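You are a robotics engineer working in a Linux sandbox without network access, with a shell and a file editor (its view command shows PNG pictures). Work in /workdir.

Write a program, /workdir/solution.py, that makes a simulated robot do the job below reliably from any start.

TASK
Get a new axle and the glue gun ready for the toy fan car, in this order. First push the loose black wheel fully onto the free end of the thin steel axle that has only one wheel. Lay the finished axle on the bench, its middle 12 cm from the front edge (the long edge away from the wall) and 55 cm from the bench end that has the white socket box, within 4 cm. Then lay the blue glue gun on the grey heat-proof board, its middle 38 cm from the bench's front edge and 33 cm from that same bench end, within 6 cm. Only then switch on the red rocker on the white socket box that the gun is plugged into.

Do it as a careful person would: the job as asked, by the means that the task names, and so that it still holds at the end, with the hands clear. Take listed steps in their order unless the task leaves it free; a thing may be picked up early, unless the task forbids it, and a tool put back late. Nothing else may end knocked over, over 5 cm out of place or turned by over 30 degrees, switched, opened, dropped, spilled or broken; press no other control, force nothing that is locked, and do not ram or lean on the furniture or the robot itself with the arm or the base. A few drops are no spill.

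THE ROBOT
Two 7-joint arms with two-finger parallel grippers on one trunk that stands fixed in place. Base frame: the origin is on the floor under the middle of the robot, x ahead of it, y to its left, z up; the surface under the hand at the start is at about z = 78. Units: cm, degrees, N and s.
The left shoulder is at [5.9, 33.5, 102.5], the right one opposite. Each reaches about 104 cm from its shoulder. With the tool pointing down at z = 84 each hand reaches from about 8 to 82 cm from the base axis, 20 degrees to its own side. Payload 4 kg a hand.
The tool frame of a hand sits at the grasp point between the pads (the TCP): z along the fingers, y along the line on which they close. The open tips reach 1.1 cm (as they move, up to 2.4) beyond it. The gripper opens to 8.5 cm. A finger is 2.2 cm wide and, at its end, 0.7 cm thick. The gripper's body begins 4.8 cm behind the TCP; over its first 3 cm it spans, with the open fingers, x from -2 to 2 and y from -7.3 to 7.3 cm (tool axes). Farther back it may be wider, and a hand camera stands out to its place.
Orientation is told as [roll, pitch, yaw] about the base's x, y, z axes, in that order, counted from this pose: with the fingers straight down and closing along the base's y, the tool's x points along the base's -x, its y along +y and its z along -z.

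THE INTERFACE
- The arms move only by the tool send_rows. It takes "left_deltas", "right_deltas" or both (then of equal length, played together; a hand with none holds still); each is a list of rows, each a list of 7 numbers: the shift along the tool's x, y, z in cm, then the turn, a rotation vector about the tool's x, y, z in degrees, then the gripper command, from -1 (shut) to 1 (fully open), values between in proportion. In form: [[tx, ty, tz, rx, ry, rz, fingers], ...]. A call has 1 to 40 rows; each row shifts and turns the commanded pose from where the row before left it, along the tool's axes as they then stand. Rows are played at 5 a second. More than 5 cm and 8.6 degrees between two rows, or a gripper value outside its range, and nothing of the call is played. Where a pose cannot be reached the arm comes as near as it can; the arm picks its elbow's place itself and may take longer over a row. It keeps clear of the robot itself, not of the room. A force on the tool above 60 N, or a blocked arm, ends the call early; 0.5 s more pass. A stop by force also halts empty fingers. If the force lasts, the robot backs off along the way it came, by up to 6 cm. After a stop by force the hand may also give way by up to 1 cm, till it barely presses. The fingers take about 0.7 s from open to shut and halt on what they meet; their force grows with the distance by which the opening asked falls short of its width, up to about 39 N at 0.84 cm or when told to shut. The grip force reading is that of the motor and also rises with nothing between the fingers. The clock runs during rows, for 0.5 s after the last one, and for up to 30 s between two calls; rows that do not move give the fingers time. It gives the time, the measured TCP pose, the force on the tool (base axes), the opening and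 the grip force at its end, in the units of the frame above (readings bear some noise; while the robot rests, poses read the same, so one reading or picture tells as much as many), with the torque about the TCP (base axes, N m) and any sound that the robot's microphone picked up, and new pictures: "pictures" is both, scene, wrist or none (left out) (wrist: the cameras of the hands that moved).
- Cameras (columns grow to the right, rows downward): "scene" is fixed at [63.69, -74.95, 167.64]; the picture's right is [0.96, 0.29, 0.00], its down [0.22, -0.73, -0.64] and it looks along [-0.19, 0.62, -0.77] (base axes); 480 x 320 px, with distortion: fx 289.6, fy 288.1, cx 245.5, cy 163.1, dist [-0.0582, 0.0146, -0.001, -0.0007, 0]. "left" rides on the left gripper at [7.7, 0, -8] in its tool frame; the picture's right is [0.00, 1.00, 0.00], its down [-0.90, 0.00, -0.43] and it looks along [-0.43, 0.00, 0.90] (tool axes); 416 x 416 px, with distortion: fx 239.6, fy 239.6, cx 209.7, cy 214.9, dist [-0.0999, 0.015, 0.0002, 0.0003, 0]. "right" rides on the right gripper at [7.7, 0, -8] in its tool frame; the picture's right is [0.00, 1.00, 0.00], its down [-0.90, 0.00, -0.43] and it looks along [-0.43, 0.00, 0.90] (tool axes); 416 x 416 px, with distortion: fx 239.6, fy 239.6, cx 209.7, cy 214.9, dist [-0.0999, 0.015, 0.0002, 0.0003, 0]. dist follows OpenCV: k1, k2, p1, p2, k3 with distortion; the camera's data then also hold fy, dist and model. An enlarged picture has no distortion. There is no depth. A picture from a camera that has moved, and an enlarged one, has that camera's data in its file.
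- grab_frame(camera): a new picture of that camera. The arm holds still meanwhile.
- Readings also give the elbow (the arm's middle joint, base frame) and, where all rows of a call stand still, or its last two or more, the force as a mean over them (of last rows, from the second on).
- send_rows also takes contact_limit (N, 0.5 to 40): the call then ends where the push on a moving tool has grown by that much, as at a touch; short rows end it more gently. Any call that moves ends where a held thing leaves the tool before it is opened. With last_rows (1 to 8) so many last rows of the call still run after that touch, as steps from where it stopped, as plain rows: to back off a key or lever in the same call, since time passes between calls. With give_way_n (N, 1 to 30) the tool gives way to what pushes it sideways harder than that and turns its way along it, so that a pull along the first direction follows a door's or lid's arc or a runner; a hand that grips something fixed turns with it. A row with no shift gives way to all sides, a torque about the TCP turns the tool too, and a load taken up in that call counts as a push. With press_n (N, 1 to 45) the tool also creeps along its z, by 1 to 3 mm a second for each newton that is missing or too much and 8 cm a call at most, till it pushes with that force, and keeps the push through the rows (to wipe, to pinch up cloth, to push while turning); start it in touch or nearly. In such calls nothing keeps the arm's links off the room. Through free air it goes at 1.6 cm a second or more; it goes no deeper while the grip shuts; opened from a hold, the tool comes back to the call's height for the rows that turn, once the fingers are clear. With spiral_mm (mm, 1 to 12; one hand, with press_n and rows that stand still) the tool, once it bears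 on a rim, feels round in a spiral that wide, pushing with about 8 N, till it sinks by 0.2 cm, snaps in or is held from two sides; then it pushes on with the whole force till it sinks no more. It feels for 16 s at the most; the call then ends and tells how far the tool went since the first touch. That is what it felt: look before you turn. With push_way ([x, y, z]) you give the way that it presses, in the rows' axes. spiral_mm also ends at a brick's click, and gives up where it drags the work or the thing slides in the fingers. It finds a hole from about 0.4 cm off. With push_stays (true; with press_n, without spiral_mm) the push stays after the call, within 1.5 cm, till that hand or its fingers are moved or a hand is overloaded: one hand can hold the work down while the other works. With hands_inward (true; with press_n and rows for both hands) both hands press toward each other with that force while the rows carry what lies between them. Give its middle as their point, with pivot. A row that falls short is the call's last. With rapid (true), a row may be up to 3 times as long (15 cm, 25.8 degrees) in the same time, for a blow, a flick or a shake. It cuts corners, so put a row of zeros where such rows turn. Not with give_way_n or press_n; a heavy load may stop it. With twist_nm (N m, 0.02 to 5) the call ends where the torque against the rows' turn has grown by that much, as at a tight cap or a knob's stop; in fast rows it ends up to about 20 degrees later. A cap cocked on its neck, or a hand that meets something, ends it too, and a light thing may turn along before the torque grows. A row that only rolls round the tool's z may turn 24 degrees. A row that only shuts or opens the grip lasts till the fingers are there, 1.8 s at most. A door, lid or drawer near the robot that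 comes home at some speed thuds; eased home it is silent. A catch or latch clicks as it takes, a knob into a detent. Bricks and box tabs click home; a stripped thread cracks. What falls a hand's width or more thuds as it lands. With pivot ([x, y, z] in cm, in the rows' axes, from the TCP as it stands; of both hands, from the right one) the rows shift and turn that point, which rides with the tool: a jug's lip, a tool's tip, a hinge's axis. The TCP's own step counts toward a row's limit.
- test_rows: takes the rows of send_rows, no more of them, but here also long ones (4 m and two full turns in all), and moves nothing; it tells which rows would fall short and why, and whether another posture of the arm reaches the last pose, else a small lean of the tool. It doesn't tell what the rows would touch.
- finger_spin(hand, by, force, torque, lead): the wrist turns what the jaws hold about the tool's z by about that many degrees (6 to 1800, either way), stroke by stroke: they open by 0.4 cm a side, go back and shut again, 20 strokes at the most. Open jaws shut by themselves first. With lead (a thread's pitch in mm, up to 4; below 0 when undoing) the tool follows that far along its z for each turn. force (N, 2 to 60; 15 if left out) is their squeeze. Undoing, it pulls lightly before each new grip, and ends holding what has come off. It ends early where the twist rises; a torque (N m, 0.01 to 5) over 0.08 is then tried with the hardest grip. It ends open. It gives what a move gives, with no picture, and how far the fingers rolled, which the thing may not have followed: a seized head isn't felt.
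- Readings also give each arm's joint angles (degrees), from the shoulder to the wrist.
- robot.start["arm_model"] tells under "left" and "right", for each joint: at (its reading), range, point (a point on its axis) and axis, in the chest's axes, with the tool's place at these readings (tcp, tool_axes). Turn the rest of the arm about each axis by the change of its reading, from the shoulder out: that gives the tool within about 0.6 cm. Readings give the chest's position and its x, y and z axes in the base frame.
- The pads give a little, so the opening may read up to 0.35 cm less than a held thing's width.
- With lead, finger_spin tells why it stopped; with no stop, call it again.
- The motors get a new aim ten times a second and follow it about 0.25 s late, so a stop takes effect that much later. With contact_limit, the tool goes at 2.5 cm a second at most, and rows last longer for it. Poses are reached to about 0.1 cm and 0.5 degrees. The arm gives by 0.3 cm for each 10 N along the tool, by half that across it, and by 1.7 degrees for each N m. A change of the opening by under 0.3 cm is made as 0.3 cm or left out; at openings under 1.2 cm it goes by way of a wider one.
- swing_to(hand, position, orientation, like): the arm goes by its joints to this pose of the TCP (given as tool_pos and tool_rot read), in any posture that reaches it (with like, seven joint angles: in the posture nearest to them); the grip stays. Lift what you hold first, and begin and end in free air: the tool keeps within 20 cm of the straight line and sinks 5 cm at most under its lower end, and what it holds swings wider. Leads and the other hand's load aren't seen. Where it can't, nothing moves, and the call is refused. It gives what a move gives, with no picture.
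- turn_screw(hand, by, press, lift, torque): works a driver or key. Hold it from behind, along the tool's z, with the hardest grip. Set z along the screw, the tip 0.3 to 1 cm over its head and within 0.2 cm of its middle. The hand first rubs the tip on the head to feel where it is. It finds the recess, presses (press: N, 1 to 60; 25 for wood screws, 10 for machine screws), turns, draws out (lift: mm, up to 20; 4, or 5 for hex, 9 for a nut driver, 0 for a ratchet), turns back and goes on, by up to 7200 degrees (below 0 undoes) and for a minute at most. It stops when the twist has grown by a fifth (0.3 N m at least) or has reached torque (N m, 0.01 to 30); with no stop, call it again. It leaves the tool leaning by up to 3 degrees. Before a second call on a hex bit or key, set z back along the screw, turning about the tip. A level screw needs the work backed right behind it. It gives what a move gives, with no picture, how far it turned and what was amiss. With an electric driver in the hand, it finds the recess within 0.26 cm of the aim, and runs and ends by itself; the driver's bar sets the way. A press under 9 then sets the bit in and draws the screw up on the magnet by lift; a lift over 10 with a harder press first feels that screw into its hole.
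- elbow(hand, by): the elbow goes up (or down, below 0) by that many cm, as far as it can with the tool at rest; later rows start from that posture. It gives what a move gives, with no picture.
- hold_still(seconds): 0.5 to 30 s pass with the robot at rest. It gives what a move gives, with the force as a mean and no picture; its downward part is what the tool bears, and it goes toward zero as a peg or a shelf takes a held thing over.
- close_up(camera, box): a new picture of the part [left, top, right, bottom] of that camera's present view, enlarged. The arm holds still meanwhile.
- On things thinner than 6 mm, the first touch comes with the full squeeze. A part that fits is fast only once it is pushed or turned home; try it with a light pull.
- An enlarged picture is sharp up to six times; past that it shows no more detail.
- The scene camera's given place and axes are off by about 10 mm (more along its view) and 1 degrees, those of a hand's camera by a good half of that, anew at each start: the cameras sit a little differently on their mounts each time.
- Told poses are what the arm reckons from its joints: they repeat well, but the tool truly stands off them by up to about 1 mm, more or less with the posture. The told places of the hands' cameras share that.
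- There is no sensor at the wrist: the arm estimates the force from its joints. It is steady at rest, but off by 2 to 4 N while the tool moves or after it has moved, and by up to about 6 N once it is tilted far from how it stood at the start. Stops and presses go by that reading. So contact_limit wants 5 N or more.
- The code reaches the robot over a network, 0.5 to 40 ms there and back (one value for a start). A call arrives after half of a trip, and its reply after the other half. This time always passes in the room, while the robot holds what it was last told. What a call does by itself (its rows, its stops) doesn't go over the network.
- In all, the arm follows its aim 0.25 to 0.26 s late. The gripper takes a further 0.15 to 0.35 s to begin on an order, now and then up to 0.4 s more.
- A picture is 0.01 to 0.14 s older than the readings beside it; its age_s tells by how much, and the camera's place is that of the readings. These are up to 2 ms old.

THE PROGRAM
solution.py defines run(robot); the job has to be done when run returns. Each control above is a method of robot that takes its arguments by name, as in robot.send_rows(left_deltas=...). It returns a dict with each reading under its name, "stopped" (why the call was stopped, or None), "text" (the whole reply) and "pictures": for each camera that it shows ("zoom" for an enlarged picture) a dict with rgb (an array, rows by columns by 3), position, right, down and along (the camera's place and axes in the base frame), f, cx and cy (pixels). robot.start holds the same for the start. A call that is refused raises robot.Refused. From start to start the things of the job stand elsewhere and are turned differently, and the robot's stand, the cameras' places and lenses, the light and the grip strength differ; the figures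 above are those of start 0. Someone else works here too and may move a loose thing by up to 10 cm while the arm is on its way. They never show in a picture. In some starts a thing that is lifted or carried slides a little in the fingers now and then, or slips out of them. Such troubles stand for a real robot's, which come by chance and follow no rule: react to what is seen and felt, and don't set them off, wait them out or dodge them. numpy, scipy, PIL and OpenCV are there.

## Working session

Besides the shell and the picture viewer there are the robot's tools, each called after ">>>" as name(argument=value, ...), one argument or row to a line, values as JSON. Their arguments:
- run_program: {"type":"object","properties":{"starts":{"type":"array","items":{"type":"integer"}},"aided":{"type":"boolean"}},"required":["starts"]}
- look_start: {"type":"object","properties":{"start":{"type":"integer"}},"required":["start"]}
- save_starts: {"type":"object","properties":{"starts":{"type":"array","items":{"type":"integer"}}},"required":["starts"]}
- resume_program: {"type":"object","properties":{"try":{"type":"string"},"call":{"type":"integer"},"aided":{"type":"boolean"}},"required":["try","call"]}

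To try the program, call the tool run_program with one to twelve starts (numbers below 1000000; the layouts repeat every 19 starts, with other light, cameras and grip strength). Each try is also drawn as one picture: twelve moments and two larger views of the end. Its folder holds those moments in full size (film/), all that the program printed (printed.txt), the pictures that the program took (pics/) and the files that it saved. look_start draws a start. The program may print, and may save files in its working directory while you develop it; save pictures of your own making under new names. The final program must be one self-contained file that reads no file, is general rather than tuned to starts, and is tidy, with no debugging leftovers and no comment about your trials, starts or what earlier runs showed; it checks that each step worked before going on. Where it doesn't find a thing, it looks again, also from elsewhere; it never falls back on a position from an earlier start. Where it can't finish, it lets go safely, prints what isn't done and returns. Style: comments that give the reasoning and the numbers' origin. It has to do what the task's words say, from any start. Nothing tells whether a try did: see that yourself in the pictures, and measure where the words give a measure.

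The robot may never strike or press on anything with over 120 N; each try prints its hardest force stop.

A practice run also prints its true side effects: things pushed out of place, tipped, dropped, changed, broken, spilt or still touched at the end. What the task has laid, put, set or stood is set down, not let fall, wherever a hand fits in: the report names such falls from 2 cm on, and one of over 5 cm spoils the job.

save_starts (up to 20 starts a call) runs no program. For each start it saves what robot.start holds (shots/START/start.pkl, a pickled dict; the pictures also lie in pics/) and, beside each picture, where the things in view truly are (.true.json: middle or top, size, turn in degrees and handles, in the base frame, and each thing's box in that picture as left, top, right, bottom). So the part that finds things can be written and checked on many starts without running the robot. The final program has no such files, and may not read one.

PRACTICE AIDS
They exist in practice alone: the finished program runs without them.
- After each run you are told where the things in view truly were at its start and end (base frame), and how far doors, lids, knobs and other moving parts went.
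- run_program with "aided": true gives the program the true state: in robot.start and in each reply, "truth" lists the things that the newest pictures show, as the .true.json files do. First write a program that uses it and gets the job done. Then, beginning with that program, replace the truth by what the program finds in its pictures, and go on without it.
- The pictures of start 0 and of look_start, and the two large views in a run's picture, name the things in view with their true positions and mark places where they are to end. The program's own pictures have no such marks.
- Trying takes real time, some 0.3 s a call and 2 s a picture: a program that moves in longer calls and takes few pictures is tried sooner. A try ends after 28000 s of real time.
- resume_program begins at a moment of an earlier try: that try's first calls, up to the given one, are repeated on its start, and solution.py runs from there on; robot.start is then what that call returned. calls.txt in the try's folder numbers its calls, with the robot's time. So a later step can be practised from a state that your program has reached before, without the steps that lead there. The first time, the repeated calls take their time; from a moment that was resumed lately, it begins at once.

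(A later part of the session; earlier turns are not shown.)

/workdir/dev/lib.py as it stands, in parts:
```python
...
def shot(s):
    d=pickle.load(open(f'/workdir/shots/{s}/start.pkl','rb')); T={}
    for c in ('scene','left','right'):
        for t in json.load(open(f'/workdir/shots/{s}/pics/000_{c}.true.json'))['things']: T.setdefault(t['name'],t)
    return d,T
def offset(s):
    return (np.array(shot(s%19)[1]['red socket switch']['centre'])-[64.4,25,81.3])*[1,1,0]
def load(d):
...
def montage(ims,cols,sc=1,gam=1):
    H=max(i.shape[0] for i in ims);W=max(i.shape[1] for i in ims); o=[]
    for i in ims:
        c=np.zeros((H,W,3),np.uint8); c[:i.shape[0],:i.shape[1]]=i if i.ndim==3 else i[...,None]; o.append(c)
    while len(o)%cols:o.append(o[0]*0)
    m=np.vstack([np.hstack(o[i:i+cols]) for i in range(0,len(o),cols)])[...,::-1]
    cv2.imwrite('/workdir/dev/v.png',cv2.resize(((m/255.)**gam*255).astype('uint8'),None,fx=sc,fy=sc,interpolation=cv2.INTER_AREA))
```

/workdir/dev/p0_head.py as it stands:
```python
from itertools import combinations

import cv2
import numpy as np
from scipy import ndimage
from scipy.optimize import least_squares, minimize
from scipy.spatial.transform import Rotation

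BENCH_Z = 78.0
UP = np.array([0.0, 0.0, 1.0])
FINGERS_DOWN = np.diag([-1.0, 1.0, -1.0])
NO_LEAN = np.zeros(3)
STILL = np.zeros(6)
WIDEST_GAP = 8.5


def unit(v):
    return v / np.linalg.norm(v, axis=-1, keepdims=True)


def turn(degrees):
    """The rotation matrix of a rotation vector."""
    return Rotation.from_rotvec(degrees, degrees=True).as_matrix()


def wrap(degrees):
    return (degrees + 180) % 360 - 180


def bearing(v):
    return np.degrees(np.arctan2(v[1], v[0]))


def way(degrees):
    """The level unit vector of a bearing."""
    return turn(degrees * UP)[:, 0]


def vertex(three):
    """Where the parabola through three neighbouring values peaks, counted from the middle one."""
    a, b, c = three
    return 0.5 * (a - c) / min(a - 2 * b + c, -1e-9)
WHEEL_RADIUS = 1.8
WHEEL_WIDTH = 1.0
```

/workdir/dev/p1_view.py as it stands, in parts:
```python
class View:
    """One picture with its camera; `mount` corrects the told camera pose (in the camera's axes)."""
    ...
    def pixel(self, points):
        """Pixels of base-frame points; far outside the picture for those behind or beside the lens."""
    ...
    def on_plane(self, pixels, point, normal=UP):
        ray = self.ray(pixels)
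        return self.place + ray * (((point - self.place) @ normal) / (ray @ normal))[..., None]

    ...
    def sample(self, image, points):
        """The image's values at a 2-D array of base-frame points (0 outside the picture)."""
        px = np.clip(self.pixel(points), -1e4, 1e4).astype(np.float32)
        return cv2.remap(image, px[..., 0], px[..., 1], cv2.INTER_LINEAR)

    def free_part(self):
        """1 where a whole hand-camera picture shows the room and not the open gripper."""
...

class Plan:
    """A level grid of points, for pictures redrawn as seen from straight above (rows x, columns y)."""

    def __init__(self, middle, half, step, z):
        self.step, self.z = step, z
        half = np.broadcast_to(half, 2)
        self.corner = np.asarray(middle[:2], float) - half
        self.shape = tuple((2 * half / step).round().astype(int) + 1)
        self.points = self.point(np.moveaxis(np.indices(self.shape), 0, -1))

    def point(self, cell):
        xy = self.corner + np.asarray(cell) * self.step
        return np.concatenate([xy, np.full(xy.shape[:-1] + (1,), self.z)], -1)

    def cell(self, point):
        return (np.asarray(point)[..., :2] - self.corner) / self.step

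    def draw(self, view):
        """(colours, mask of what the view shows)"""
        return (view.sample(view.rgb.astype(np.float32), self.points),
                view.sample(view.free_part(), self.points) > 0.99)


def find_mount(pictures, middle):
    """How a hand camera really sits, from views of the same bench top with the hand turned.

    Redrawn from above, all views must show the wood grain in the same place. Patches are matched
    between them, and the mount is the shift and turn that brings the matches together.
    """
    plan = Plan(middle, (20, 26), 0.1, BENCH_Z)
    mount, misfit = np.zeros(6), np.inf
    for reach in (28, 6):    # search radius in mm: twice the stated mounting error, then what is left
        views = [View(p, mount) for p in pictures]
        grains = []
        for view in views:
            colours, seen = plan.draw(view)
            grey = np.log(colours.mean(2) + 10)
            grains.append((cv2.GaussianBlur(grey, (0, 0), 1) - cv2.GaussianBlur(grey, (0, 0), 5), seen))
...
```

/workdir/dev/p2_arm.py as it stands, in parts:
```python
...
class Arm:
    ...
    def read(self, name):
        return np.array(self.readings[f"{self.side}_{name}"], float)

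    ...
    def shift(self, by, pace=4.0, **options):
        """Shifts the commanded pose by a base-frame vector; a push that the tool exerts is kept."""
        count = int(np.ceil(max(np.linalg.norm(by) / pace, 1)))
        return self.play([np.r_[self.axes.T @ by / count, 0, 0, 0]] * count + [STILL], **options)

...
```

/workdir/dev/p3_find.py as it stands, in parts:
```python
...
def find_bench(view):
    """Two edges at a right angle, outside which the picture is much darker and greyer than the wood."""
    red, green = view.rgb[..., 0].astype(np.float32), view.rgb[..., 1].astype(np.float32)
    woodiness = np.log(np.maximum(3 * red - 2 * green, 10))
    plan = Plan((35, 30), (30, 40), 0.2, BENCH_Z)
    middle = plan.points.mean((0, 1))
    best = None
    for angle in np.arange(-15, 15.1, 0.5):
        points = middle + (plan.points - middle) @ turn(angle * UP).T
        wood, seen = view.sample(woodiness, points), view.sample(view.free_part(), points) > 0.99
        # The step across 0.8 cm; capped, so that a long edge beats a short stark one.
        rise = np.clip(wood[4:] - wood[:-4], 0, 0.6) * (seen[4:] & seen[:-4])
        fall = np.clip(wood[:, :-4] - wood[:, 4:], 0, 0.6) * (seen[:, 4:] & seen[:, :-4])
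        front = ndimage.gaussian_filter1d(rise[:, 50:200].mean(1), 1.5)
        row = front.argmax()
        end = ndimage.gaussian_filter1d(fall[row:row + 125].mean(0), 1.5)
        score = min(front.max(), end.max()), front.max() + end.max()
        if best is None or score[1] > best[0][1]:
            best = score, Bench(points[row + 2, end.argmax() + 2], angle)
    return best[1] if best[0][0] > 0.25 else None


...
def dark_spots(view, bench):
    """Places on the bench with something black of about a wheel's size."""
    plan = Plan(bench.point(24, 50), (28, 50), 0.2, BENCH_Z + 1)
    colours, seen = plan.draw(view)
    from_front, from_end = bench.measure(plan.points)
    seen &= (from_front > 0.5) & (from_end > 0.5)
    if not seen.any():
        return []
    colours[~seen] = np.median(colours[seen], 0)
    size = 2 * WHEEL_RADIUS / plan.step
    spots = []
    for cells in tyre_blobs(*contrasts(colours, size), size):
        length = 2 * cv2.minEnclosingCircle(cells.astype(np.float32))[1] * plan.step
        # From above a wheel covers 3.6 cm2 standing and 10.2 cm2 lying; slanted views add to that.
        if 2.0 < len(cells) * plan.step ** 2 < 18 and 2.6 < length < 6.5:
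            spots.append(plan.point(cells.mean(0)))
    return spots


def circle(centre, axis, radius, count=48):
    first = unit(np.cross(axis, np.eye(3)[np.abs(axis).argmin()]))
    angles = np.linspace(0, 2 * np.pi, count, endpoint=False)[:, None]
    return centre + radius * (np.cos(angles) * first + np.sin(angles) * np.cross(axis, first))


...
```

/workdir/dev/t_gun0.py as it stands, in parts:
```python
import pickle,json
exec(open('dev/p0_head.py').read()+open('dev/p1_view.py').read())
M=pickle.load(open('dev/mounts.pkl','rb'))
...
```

```bash
cd /workdir && python3 - <<'E'
s=open('dev/p1_view.py').read()
a=s.index('class Plan:'); b=s.index('    def draw(self, view):')
s=s[:a]+'''class Plan:
    """A flat grid of points, level unless axes are given, on which pictures are redrawn without perspective."""

    def __init__(self, middle, half, step, axes=np.eye(3)):
        half = np.broadcast_to(half, 2)
        self.step, self.axes = step, axes[:, :2]
        self.corner = np.asarray(middle, float) - self.axes @ half
        self.shape = tuple((2 * half / step).round().astype(int) + 1)
        self.points = self.point(np.moveaxis(np.indices(self.shape), 0, -1))

    def point(self, cell):
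        return self.corner + self.step * np.asarray(cell) @ self.axes.T

'''+s[b:]
s=s.replace('plan = Plan(middle, (20, 26), 0.1, BENCH_Z)','plan = Plan((*middle, BENCH_Z), (20, 26), 0.1)')
open('dev/p1_view.py','w').write(s)
s=open('dev/p3_find.py').read()
s=s.replace('Plan((35, 30), (30, 40), 0.2, BENCH_Z)','Plan((35, 30, BENCH_Z), (30, 40), 0.2)').replace('Plan(bench.point(24, 50), (28, 50), 0.2, BENCH_Z + 1)','Plan(bench.point(24, 50) + UP, (28, 50), 0.2)')
s+='''

def find_hole(view, near, axes):
    """The pixel of the black hole in the hub, on a wheel face near a place (axes: z is the face's normal)."""
    plan = Plan(near, 1.3, 0.015, axes)
    shade = np.log(plan.draw(view)[0].mean(2) + 6)
    core = cv2.GaussianBlur(shade, (0, 0), 0.045 / plan.step)
    # The hub's top surrounds the hole on all sides; a shadow or an edge has no such ring.
    ring = circle(np.zeros(3), UP, 0.18 / plan.step, 12)[:, :2]
    soft = cv2.GaussianBlur(shade, (0, 0), 0.03 / plan.step)
    around = np.sort([ndimage.shift(soft, step, order=1, mode="nearest") for step in ring], 0)
    score = around[:4].mean(0) - core
    row, column = np.unravel_index(score.argmax(), score.shape)
    if score[row, column] < 0.15:
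        return None
    cells = np.moveaxis(np.indices(score.shape), 0, -1)
    blackness = np.clip((around[4, row, column] + core[row, column]) / 2 - soft, 0, None)
    blackness *= np.linalg.norm(cells - (row, column), axis=-1) < 0.16 / plan.step
    return view.pixel(plan.point(ndimage.center_of_mass(blackness)))


def find_tip(view, near, along):
    """The pixel of the middle of the axle's end, seen bright in front of the black wheel."""
    sight = unit(near - view.place)
    across = unit(np.cross(sight, along))
    plan = Plan(near, (2.2, 1.2), 0.01, np.c_[np.cross(across, sight), across, sight])
    bright = np.sqrt(plan.draw(view)[0].mean(2))

    def patch(down, aside, length, width):    # the mean of a box, whose middle lies that far from each cell (in 0.1 mm)
        return np.roll(cv2.blur(bright, (width, length)), (-down, -aside), (0, 1))

    bar = np.minimum(patch(-20, 0, 30, 14), patch(-55, 0, 40, 14))
    score = bar - np.maximum.reduce([patch(-25, -22, 50, 12), patch(-25, 22, 50, 12), patch(18, 0, 20, 30)])
    score[:80] = score[-40:] = score[:, :30] = score[:, -30:] = 0
    row, column = np.unravel_index(score.argmax(), score.shape)
    if score[row, column] < 1.0:
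        return None
    crosswise = bright[row - 35:row - 8, column - 25:column + 26].mean(0)
    lit = np.flatnonzero(crosswise > 0.65 * np.median(crosswise[np.r_[:8, -8:0]]) + 0.35 * crosswise.max())
    column += (lit[0] + lit[-1]) / 2 - 25
    lengthwise = bright[row - 25:row + 30, round(column) - 4:round(column) + 5].mean(1)
    row += np.argmin(ndimage.gaussian_filter1d(lengthwise, 2, order=1)) - 25
    # Seen from behind, the outline ends with the far edge of the 2 mm end face.
    return view.pixel(plan.point((row - 0.1 * (sight @ along) / plan.step, column)))


class Gun:
    """The glue gun on its side: x towards the nozzle, y along the handle, from the middle of its extent."""

    def __init__(self, middle, angle, side):
        self.middle, self.angle, self.side = middle, angle, side
        self.axes = np.c_[way(angle), side * way(angle + 90)]

    def point(self, own):
        return self.middle + np.asarray(own) @ self.axes.T


def gun_probes(distance):
    """Points of the gun's plane that lie a distance inside, and as far outside, its blue outline."""
    step = 0.1
    body = cv2.fillPoly(np.zeros((200, 200), np.uint8), [(GUN_OUTLINE / step + 100).round().astype(np.int32)], 1)
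    inward = ndimage.distance_transform_edt(body) - ndimage.distance_transform_edt(1 - body)
    return [(np.argwhere(np.abs(inward * step - d) < step / 2)[::2, ::-1] - 100) * step for d in (distance, -distance)]


def find_gun(view, near, reach):
    """The gun within `reach` cm of a place: blue inside its outline, not blue outside. Else None."""
    colours = view.rgb.astype(np.float32)
    # Wood is about -0.15 in this measure, the board 0, the gun 0.15 (in glare) to 0.35.
    blue = np.clip(((colours[..., 2] - colours[..., 0]) / (colours.sum(2) + 10) - 0.04) / 0.08, 0, 1)
    plan = Plan((*near[:2], GUN_Z), reach + 10, 0.4)
    drawn = view.sample(blue * view.free_part(), plan.points)
    inside, outside = gun_probes(0.6)
    best = 0, None
    for side in (1, -1):
        for angle in range(0, 360, 6):
            pattern = np.zeros((53, 53), np.float32)
            for probes, weight in ((inside, 1), (outside, -1)):
                cells = (Gun(np.zeros(3), angle, side).point(probes)[:, :2] / plan.step).round().astype(int) + 26
                np.add.at(pattern, tuple(cells.T), weight / len(probes))
            score = cv2.matchTemplate(drawn, pattern, cv2.TM_CCORR)
            if score.max() > best[0]:
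                middle = plan.point(np.add(np.unravel_index(score.argmax(), score.shape), 26))
                best = score.max(), Gun(middle, angle, side)
    if best[0] < 0.6:
        return None
    rough = best[1]
    plan = Plan(rough.middle, 12, 0.1)
    drawn = cv2.GaussianBlur(view.sample(blue, plan.points), (0, 0), 2)
    inside, outside = gun_probes(0.3)

    def posed(values):
        return Gun(rough.middle + (*values[:2], 0), rough.angle + 10 * values[2], rough.side)

    def misfit(values):
        cells = [(posed(values).point(probes) - plan.corner)[:, :2].T / plan.step for probes in (outside, inside)]
        return np.subtract(*[ndimage.map_coordinates(drawn, c, order=1).mean() for c in cells])

    start = np.r_[np.zeros((1, 3)), 0.3 * np.eye(3)]
    return posed(minimize(misfit, start[0], method="Nelder-Mead", options={"initial_simplex": start, "xatol": 0.01}).x)


def find_rocker(view, near, reach, step):
    """(middle, level way to the raised half) of a red 3 x 2 cm oblong on white, or None."""
    plan = Plan((*near[:2], ROCKER_Z), reach, step)
    colours, seen = plan.draw(view)
    redness = (colours[..., 0] - colours[..., 1]) / (colours.sum(2) + 10)    # wood 0.1, the rocker 0.3 to 0.5
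    labels, count = ndimage.label(ndimage.binary_opening((redness > 0.2) & seen, np.ones((3, 3))))
    for label in range(1, count + 1):
        blob = labels == label
        cells = np.argwhere(blob)
        centre, sides, angle = cv2.minAreaRect(cells.astype(np.float32))
        if not (1.5 < min(sides) * step < 3.2 and 2.4 < max(sides) * step < 4.4):
            continue
        away = ndimage.distance_transform_edt(~blob) * step
        ring = (away > 0.6) & (away < 1.2)
        if np.percentile(redness[ring], 80) > 0.07 or np.median(colours[ring, 1]) < 1.6 * np.median(colours[blob, 1]):
            continue
        spread = np.linalg.eigh(np.cov(cells.T))[1]
        lengthwise = np.r_[spread[:, 1], 0]
        # Seen at a slant from the side, the raised half shows more of its flank and so looks wider.
        offsets = (cells - centre) @ spread[:, 1] / max(sides)
        ends = [np.sum((offsets * sign > 0.15) & (offsets * sign < 0.42)) for sign in (1, -1)]
        return plan.point(centre), lengthwise * np.sign(ends[0] - ends[1] + 0.5), ends
    return None
'''
open('dev/p3_find.py','w').write(s)
E
cat >> dev/p0_head.py <<'E'
GUN_Z = BENCH_Z + 1.6
GUN_OUTLINE = np.array([(-6.8, -3.6), (-5.8, -3.4), (-4.9, -2.3), (-5.4, 4.5), (-4.9, 5.6), (-3.6, 6.4), (-2.7, 5.9),
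                        (-2.2, 4.8), (-2.7, 3.2), (-2.5, 0.0), (-1.6, -2.2), (0.1, -3.7), (2.5, -3.8), (3.8, -4.8),
                        (4.7, -4.9), (4.7, -6.7), (3.8, -6.7), (2.5, -7.3), (-3.6, -7.3), (-3.6, -5.4), (-5.3, -5.4),
                        (-5.3, -7.1), (-6.8, -7.0)])
ROCKER_Z = BENCH_Z + 3.6
E
cat > dev/t_more.py <<'E'
exec(open('/workdir/dev/lib.py').read())
from scipy.spatial.transform import Rotation as Rot
def axes(rpy): return Rot.from_euler('xyz',rpy,degrees=True).as_matrix()@FINGERS_DOWN
for d in sorted(glob.glob('runs/013_start*')):
    D=load(d); s=int(d.split('start')[1]); off=offset(s); g=shot(s)[1]['hot glue gun']
    m=find_mount([D[k] for k in ('R0','R1','R2','R3')],(44,-12)); print(d,m)
    for tag in ('R0','R3','G0','G1','G2','G3','G6'):
        t=time.time(); r=find_gun(View(D[tag],m),np.array([68,-15,0]),28)
        print('  ',tag,None if r is None else (r.middle-g['centre'],round(wrap(r.angle-g['yaw']),1),r.side,r.middle-off),round(time.time()-t,2))
    print('  bench',(lambda b:(b.corner-off,bearing(b.inward)))(find_bench(View(D['L0']))))
    for tag,reach,step in (('L0',25,.15),('S0',8,.08),('S0z',3.6,.03),('S2z',3.6,.03)):
        r=find_rocker(View(D[tag]),np.array([64.4,25,0])+off,reach,step); print('  ',tag,None if r is None else (r[0]-off,r[1],r[2]))
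bad=0
for s in range(39):
    d,T=shot(s); r=find_rocker(View(d['pictures']['left']),np.array([62,22,0]),25,.15)
    if r is None or np.linalg.norm(r[0]-T['red socket switch']['centre'])>2.5: print('rocker',s,r)
ims=[]
for d in sorted(glob.glob('runs/012_start*')):
    D=load(d); mL=find_mount([D[k] for k in ('L0','L1','L2','L3')],(40,12))
    for tag in ('J2z','J0.5z','J0z'):
        v=View(D[tag],mL); r=D[tag]['read']; RL=axes(r['left_tool_rot']); RR=axes(r['right_tool_rot'])
        tip=r['left_tool_pos']+RL@[-6.4,0,1.3]; hole=r['right_tool_pos']+RR@[0,0,2.45]
        h=find_hole(v,hole,RR); t=find_tip(v,tip,-RL[:,0]); im=((v.rgb/255.)**.6*255).astype('uint8')
        for p,c in ((h,(0,255,0)),(t,(255,0,0))):
            if p is not None: cv2.circle(im,tuple((p*16).astype(int)),16*2,c,-1,cv2.LINE_AA,4)
        print(d,tag,None if h is None else RR.T@(v.on_plane(h,hole,RR[:,2])-hole),None if t is None else RL.T@(v.on_plane(t,tip,RL[:,0])-tip))
        ims.append(im[60:360,60:360])
montage(ims,6,.88)
E
python3 dev/t_more.py
```

```text
runs/013_start0 [-0.07  0.05  0.47 -0.23  0.41 -0.71]
   R0 None 0.07
   R3 (array([ 0.16, -0.11,  0.3 ]), np.float64(0.6), 1, array([ 75.16, -30.31,  79.6 ])) 0.08
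   G0 (array([ 0.16, -0.21,  0.3 ]), np.float64(0.7), 1, array([ 75.16, -30.41,  79.6 ])) 0.08
   G1 (array([-0.15, -0.26,  0.3 ]), np.float64(0.9), 1, array([ 74.85, -30.46,  79.6 ])) 0.08
   G2 (array([-0.51, -0.62,  0.3 ]), np.float64(0.3), 1, array([ 74.49, -30.82,  79.6 ])) 0.08
   G3 None 0.06
   G6 (array([-16.  ,  37.06,   0.3 ]), np.float64(1.2), 1, array([59.  ,  6.86, 79.6 ])) 0.08
  bench (array([21.09, 39.92, 78.  ]), np.float64(-0.5))
   L0 (array([64.08, 24.45, 81.6 ]), array([ 0.25, -0.97, -0.  ]), [np.int64(67), np.int64(73)])
   S0 (array([64.36, 24.76, 81.6 ]), array([ 0.11, -0.99, -0.  ]), [np.int64(244), np.int64(267)])
   S0z (array([64.35, 24.79, 81.6 ]), array([ 0.09, -1.  , -0.  ]), [np.int64(1852), np.int64(1991)])
   S2z (array([64.4 , 24.71, 81.6 ]), array([0.1 , 0.99, 0.  ]), [np.int64(2029), np.int64(1861)])
runs/013_start13 [0.12 0.05 0.75 0.55 0.83 0.58]
   R0 (array([-0.88,  0.9 ,  0.3 ]), np.float64(66.8), -1, array([ 77.22, -20.4 ,  79.6 ])) 0.12
   R3 (array([0.35, 0.27, 0.3 ]), np.float64(-1.4), 1, array([ 78.45, -21.03,  79.6 ])) 0.12
   G0 (array([0.54, 0.34, 0.3 ]), np.float64(-1.2), 1, array([ 78.64, -20.96,  79.6 ])) 0.13
   G1 (array([0.2 , 0.04, 0.3 ]), np.float64(1.9), 1, array([ 78.3 , -21.26,  79.6 ])) 0.12
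   G2 (array([0.18, 0.08, 0.3 ]), np.float64(2.0), 1, array([ 78.28, -21.22,  79.6 ])) 0.12
   G3 (array([0.2 , 0.09, 0.3 ]), np.float64(1.5), 1, array([ 78.3 , -21.21,  79.6 ])) 0.12
   G6 (array([-18.83,  28.31,   0.3 ]), np.float64(-1.3), 1, array([59.27,  7.01, 79.6 ])) 0.12
  bench (array([21. , 40.6, 78. ]), np.float64(0.0))
   L0 (array([64.98, 25.35, 81.6 ]), array([ 0.22, -0.98, -0.  ]), [np.int64(69), np.int64(75)])
   S0 (array([64.96, 25.32, 81.6 ]), array([ 0.1, -1. , -0. ]), [np.int64(268), np.int64(294)])
   S0z (array([64.93, 25.35, 81.6 ]), array([ 0.11, -0.99, -0.  ]), [np.int64(2036), np.int64(2215)])
   S2z (array([64.96, 25.24, 81.6 ]), array([0.1 , 0.99, 0.  ]), [np.int64(2212), np.int64(2044)])
runs/013_start17 [ 0.12  0.33 -0.18 -0.18  0.02  0.11]
   R0 (array([0.32, 0.34, 0.3 ]), np.float64(0.8), 1, array([ 74.42, -18.86,  79.6 ])) 0.12
   R3 None 0.1
   G0 (array([-0.12,  0.43,  0.3 ]), np.float64(-0.0), 1, array([ 73.98, -18.77,  79.6 ])) 0.12
   G1 (array([-0.15,  0.2 ,  0.3 ]), np.float64(1.1), 1, array([ 73.95, -19.  ,  79.6 ])) 0.12
   G2 (array([-0.12,  0.22,  0.3 ]), np.float64(1.3), 1, array([ 73.98, -18.98,  79.6 ])) 0.12
   G3 (array([-0.1 ,  0.18,  0.3 ]), np.float64(0.6), 1, array([ 74.  , -19.02,  79.6 ])) 0.09
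   G6 (array([-14.88,  26.58,   0.3 ]), np.float64(-0.5), 1, array([59.22,  7.38, 79.6 ])) 0.07
  bench (array([21.54, 40.67, 78.  ]), np.float64(-0.5))
   L0 (array([65.8 , 25.12, 81.6 ]), array([ 0.2 , -0.98, -0.  ]), [np.int64(73), np.int64(84)])
   S0 (array([64.96, 25.2 , 81.6 ]), array([ 0.1 , -0.99, -0.  ]), [np.int64(263), np.int64(287)])
   S0z (array([64.97, 25.2 , 81.6 ]), array([ 0.09, -1.  , -0.  ]), [np.int64(2030), np.int64(2216)])
   S2z (array([64.93, 25.09, 81.6 ]), array([0.11, 0.99, 0.  ]), [np.int64(2172), np.int64(2001)])
rocker 12 None
rocker 33 None
runs/012_start0 J2z [ 0.2  -0.11  0.  ] [ 0.   -0.03 -0.04]
runs/012_start0 J0.5z [ 0.21 -0.1  -0.  ] [ 0.   -0.02 -0.04]
runs/012_start0 J0z [ 0.25 -0.1   0.  ] [ 0.   -0.02  0.26]
runs/012_start13 J2z [-0.12  0.01 -0.  ] [ 0.   -0.04  0.08]
runs/012_start13 J0.5z [-0.15  0.04  0.  ] [-0.   -0.05  0.08]
runs/012_start13 J0z [-0.1   0.02  0.  ] [ 0.   -0.01  0.42]
runs/012_start3 J2z [-0.05  0.    0.  ] [ 0.   -0.05 -0.49]
runs/012_start3 J0.5z [ 0.26 -0.11 -0.  ] [ 0.   -0.04 -0.49]
runs/012_start3 J0z [ 0.16 -0.17  0.  ] [-0.   -0.04 -0.22]
runs/012_start5 J2z [ 0.06 -0.02 -0.  ] [-0.    0.02  0.12]
runs/012_start5 J0.5z [ 0.06 -0.01  0.  ] [0.   0.02 0.12]
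runs/012_start5 J0z [ 0.09 -0.03 -0.  ] [0.   0.04 0.71]
runs/012_start9 J2z [-0.11 -0.12  0.  ] [-0.   -0.02  0.1 ]
runs/012_start9 J0.5z [-0.09 -0.12  0.  ] [-0.   -0.04 -0.01]
runs/012_start9 J0z None [ 0.   -0.06  0.49]
```

View /workdir/dev/v.png

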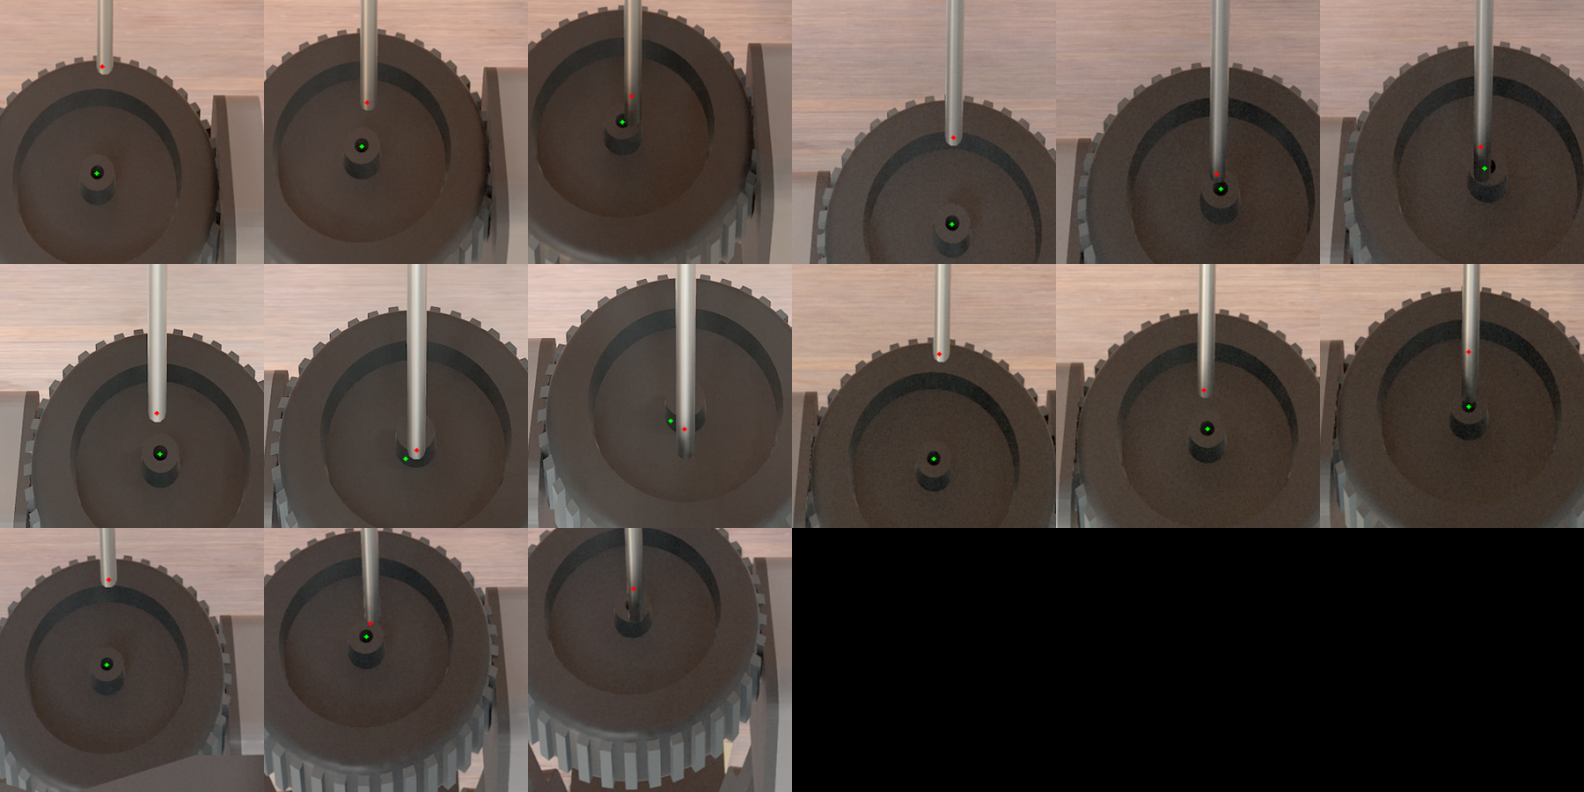

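```bash
cd /workdir && cat > dev/t_x.py <<'E'
exec(open('/workdir/dev/lib.py').read())
from scipy.spatial.transform import Rotation as Rot
def axes(rpy): return Rot.from_euler('xyz',rpy,degrees=True).as_matrix()@FINGERS_DOWN
ims=[]
for d in sorted(glob.glob('runs/012_start*')):
    D=load(d); mL=find_mount([D[k] for k in ('L0','L1','L2','L3')],(40,12))
    for tag in ('Lh','J6'):
        v=View(D[tag],mL); r=D[tag]['read']; RL=axes(r['left_tool_rot'])
        plan=Plan(r['left_tool_pos']+RL@[-2,0,1.3],(6,2.5),.03,np.c_[-RL[:,0],RL[:,1],-RL[:,2]])
        im=plan.draw(v)[0].astype('uint8').copy()
        for x in (0,-6.4): cv2.line(im,(0,int((4-x)/.03)),(200,int((4-x)/.03)),(0,255,0),1)
        ims.append(im)
        print(d,tag,[(t['centre'],t['tilt']) for t in D[tag]['truth'] or [] if t['name']=='big wheel set'],r['left_tool_pos'],r['left_tool_rot'])
for s in (12,33):
    d,T=shot(s); plan=Plan(T['red socket switch']['centre'],(6,2.5),.03); c=plan.draw(View(d['pictures']['left']))[0]; ims.append(c.astype('uint8')); print(c[190:210,70:90].mean((0,1)),c[130:140,70:90].mean((0,1)))
montage(ims,12,.8,.7)
E
python3 dev/t_x.py
```

```text
Traceback (most recent call last):
  File "/workdir/dev/t_x.py", line 8, in <module>
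    v=View(D[tag],mL); r=D[tag]['read']; RL=axes(r['left_tool_rot'])
                                                 ~^^^^^^^^^^^^^^^^^
KeyError: 'left_tool_rot'
```

View /workdir/dev/v.png

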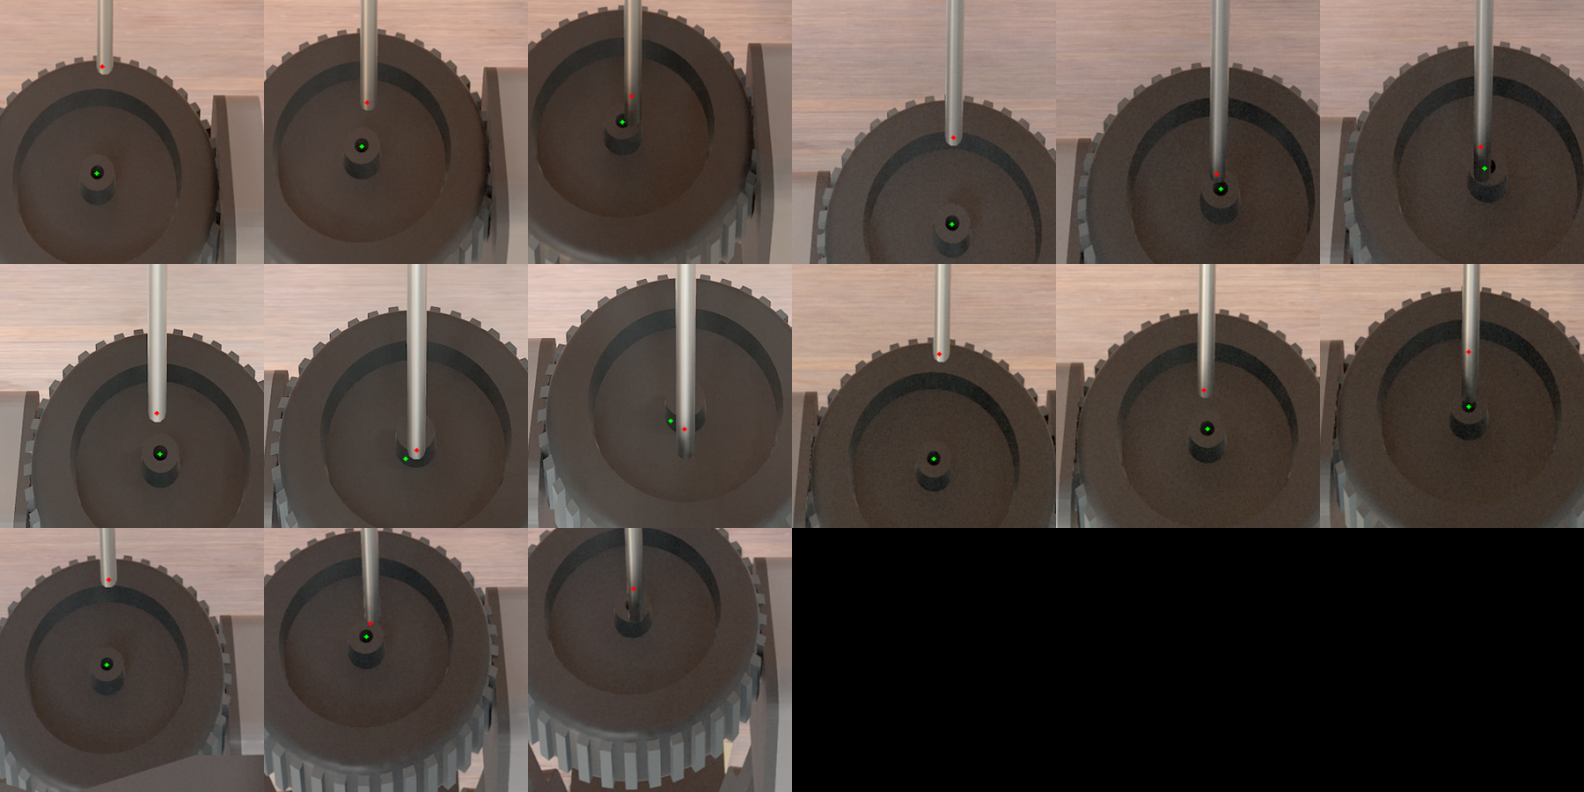

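```bash
cd /workdir && sed -i "s/r=D\[tag\]\['read'\]/r=D[tag+'z']['read']/" dev/t_x.py && python3 dev/t_x.py
```

```text
runs/012_start0 Lh [([34.8, 5.1, 81.5], 90)] [31.86, 5.07, 82.95] [-0.1, 0.0, 0.0]
runs/012_start0 J6 [([37.0, -0.7, 82.7], 69)] [36.96, 2.43, 82.7] [-0.3, -21.7, -89.9]
runs/012_start13 Lh [([39.7, 5.1, 81.7], 91)] [36.89, 5.07, 83.02] [0.1, 0.4, 0.1]
runs/012_start13 J6 [([37.0, -0.6, 82.6], 68)] [37.03, 2.51, 82.71] [0.0, -22.2, -89.9]
runs/012_start3 Lh [([39.8, 10.1, 81.6], 89)] [36.87, 10.07, 82.95] [0.0, -0.1, -0.3]
runs/012_start3 J6 [([37.0, -0.4, 83.2], 69)] [36.99, 2.51, 82.7] [0.1, -22.3, -89.9]
runs/012_start5 Lh [([34.8, 5.0, 81.7], 90)] [31.85, 5.06, 83.0] [0.0, -0.1, -0.1]
runs/012_start5 J6 [([37.0, -0.8, 82.5], 68)] [36.99, 2.45, 82.71] [0.1, -21.9, -90.1]
runs/012_start9 Lh [([34.7, 0.0, 81.8], 90)] [31.83, -0.0, 83.01] [0.0, 0.2, 0.3]
runs/012_start9 J6 [([37.0, -0.6, 82.6], 68)] [36.95, 2.51, 82.72] [0.0, -22.1, -89.8]
[244.47 119.89 105.96] [243.57 248.39 247.72]
[216.33 191.18 176.32] [230.56 230.3  216.66]
```

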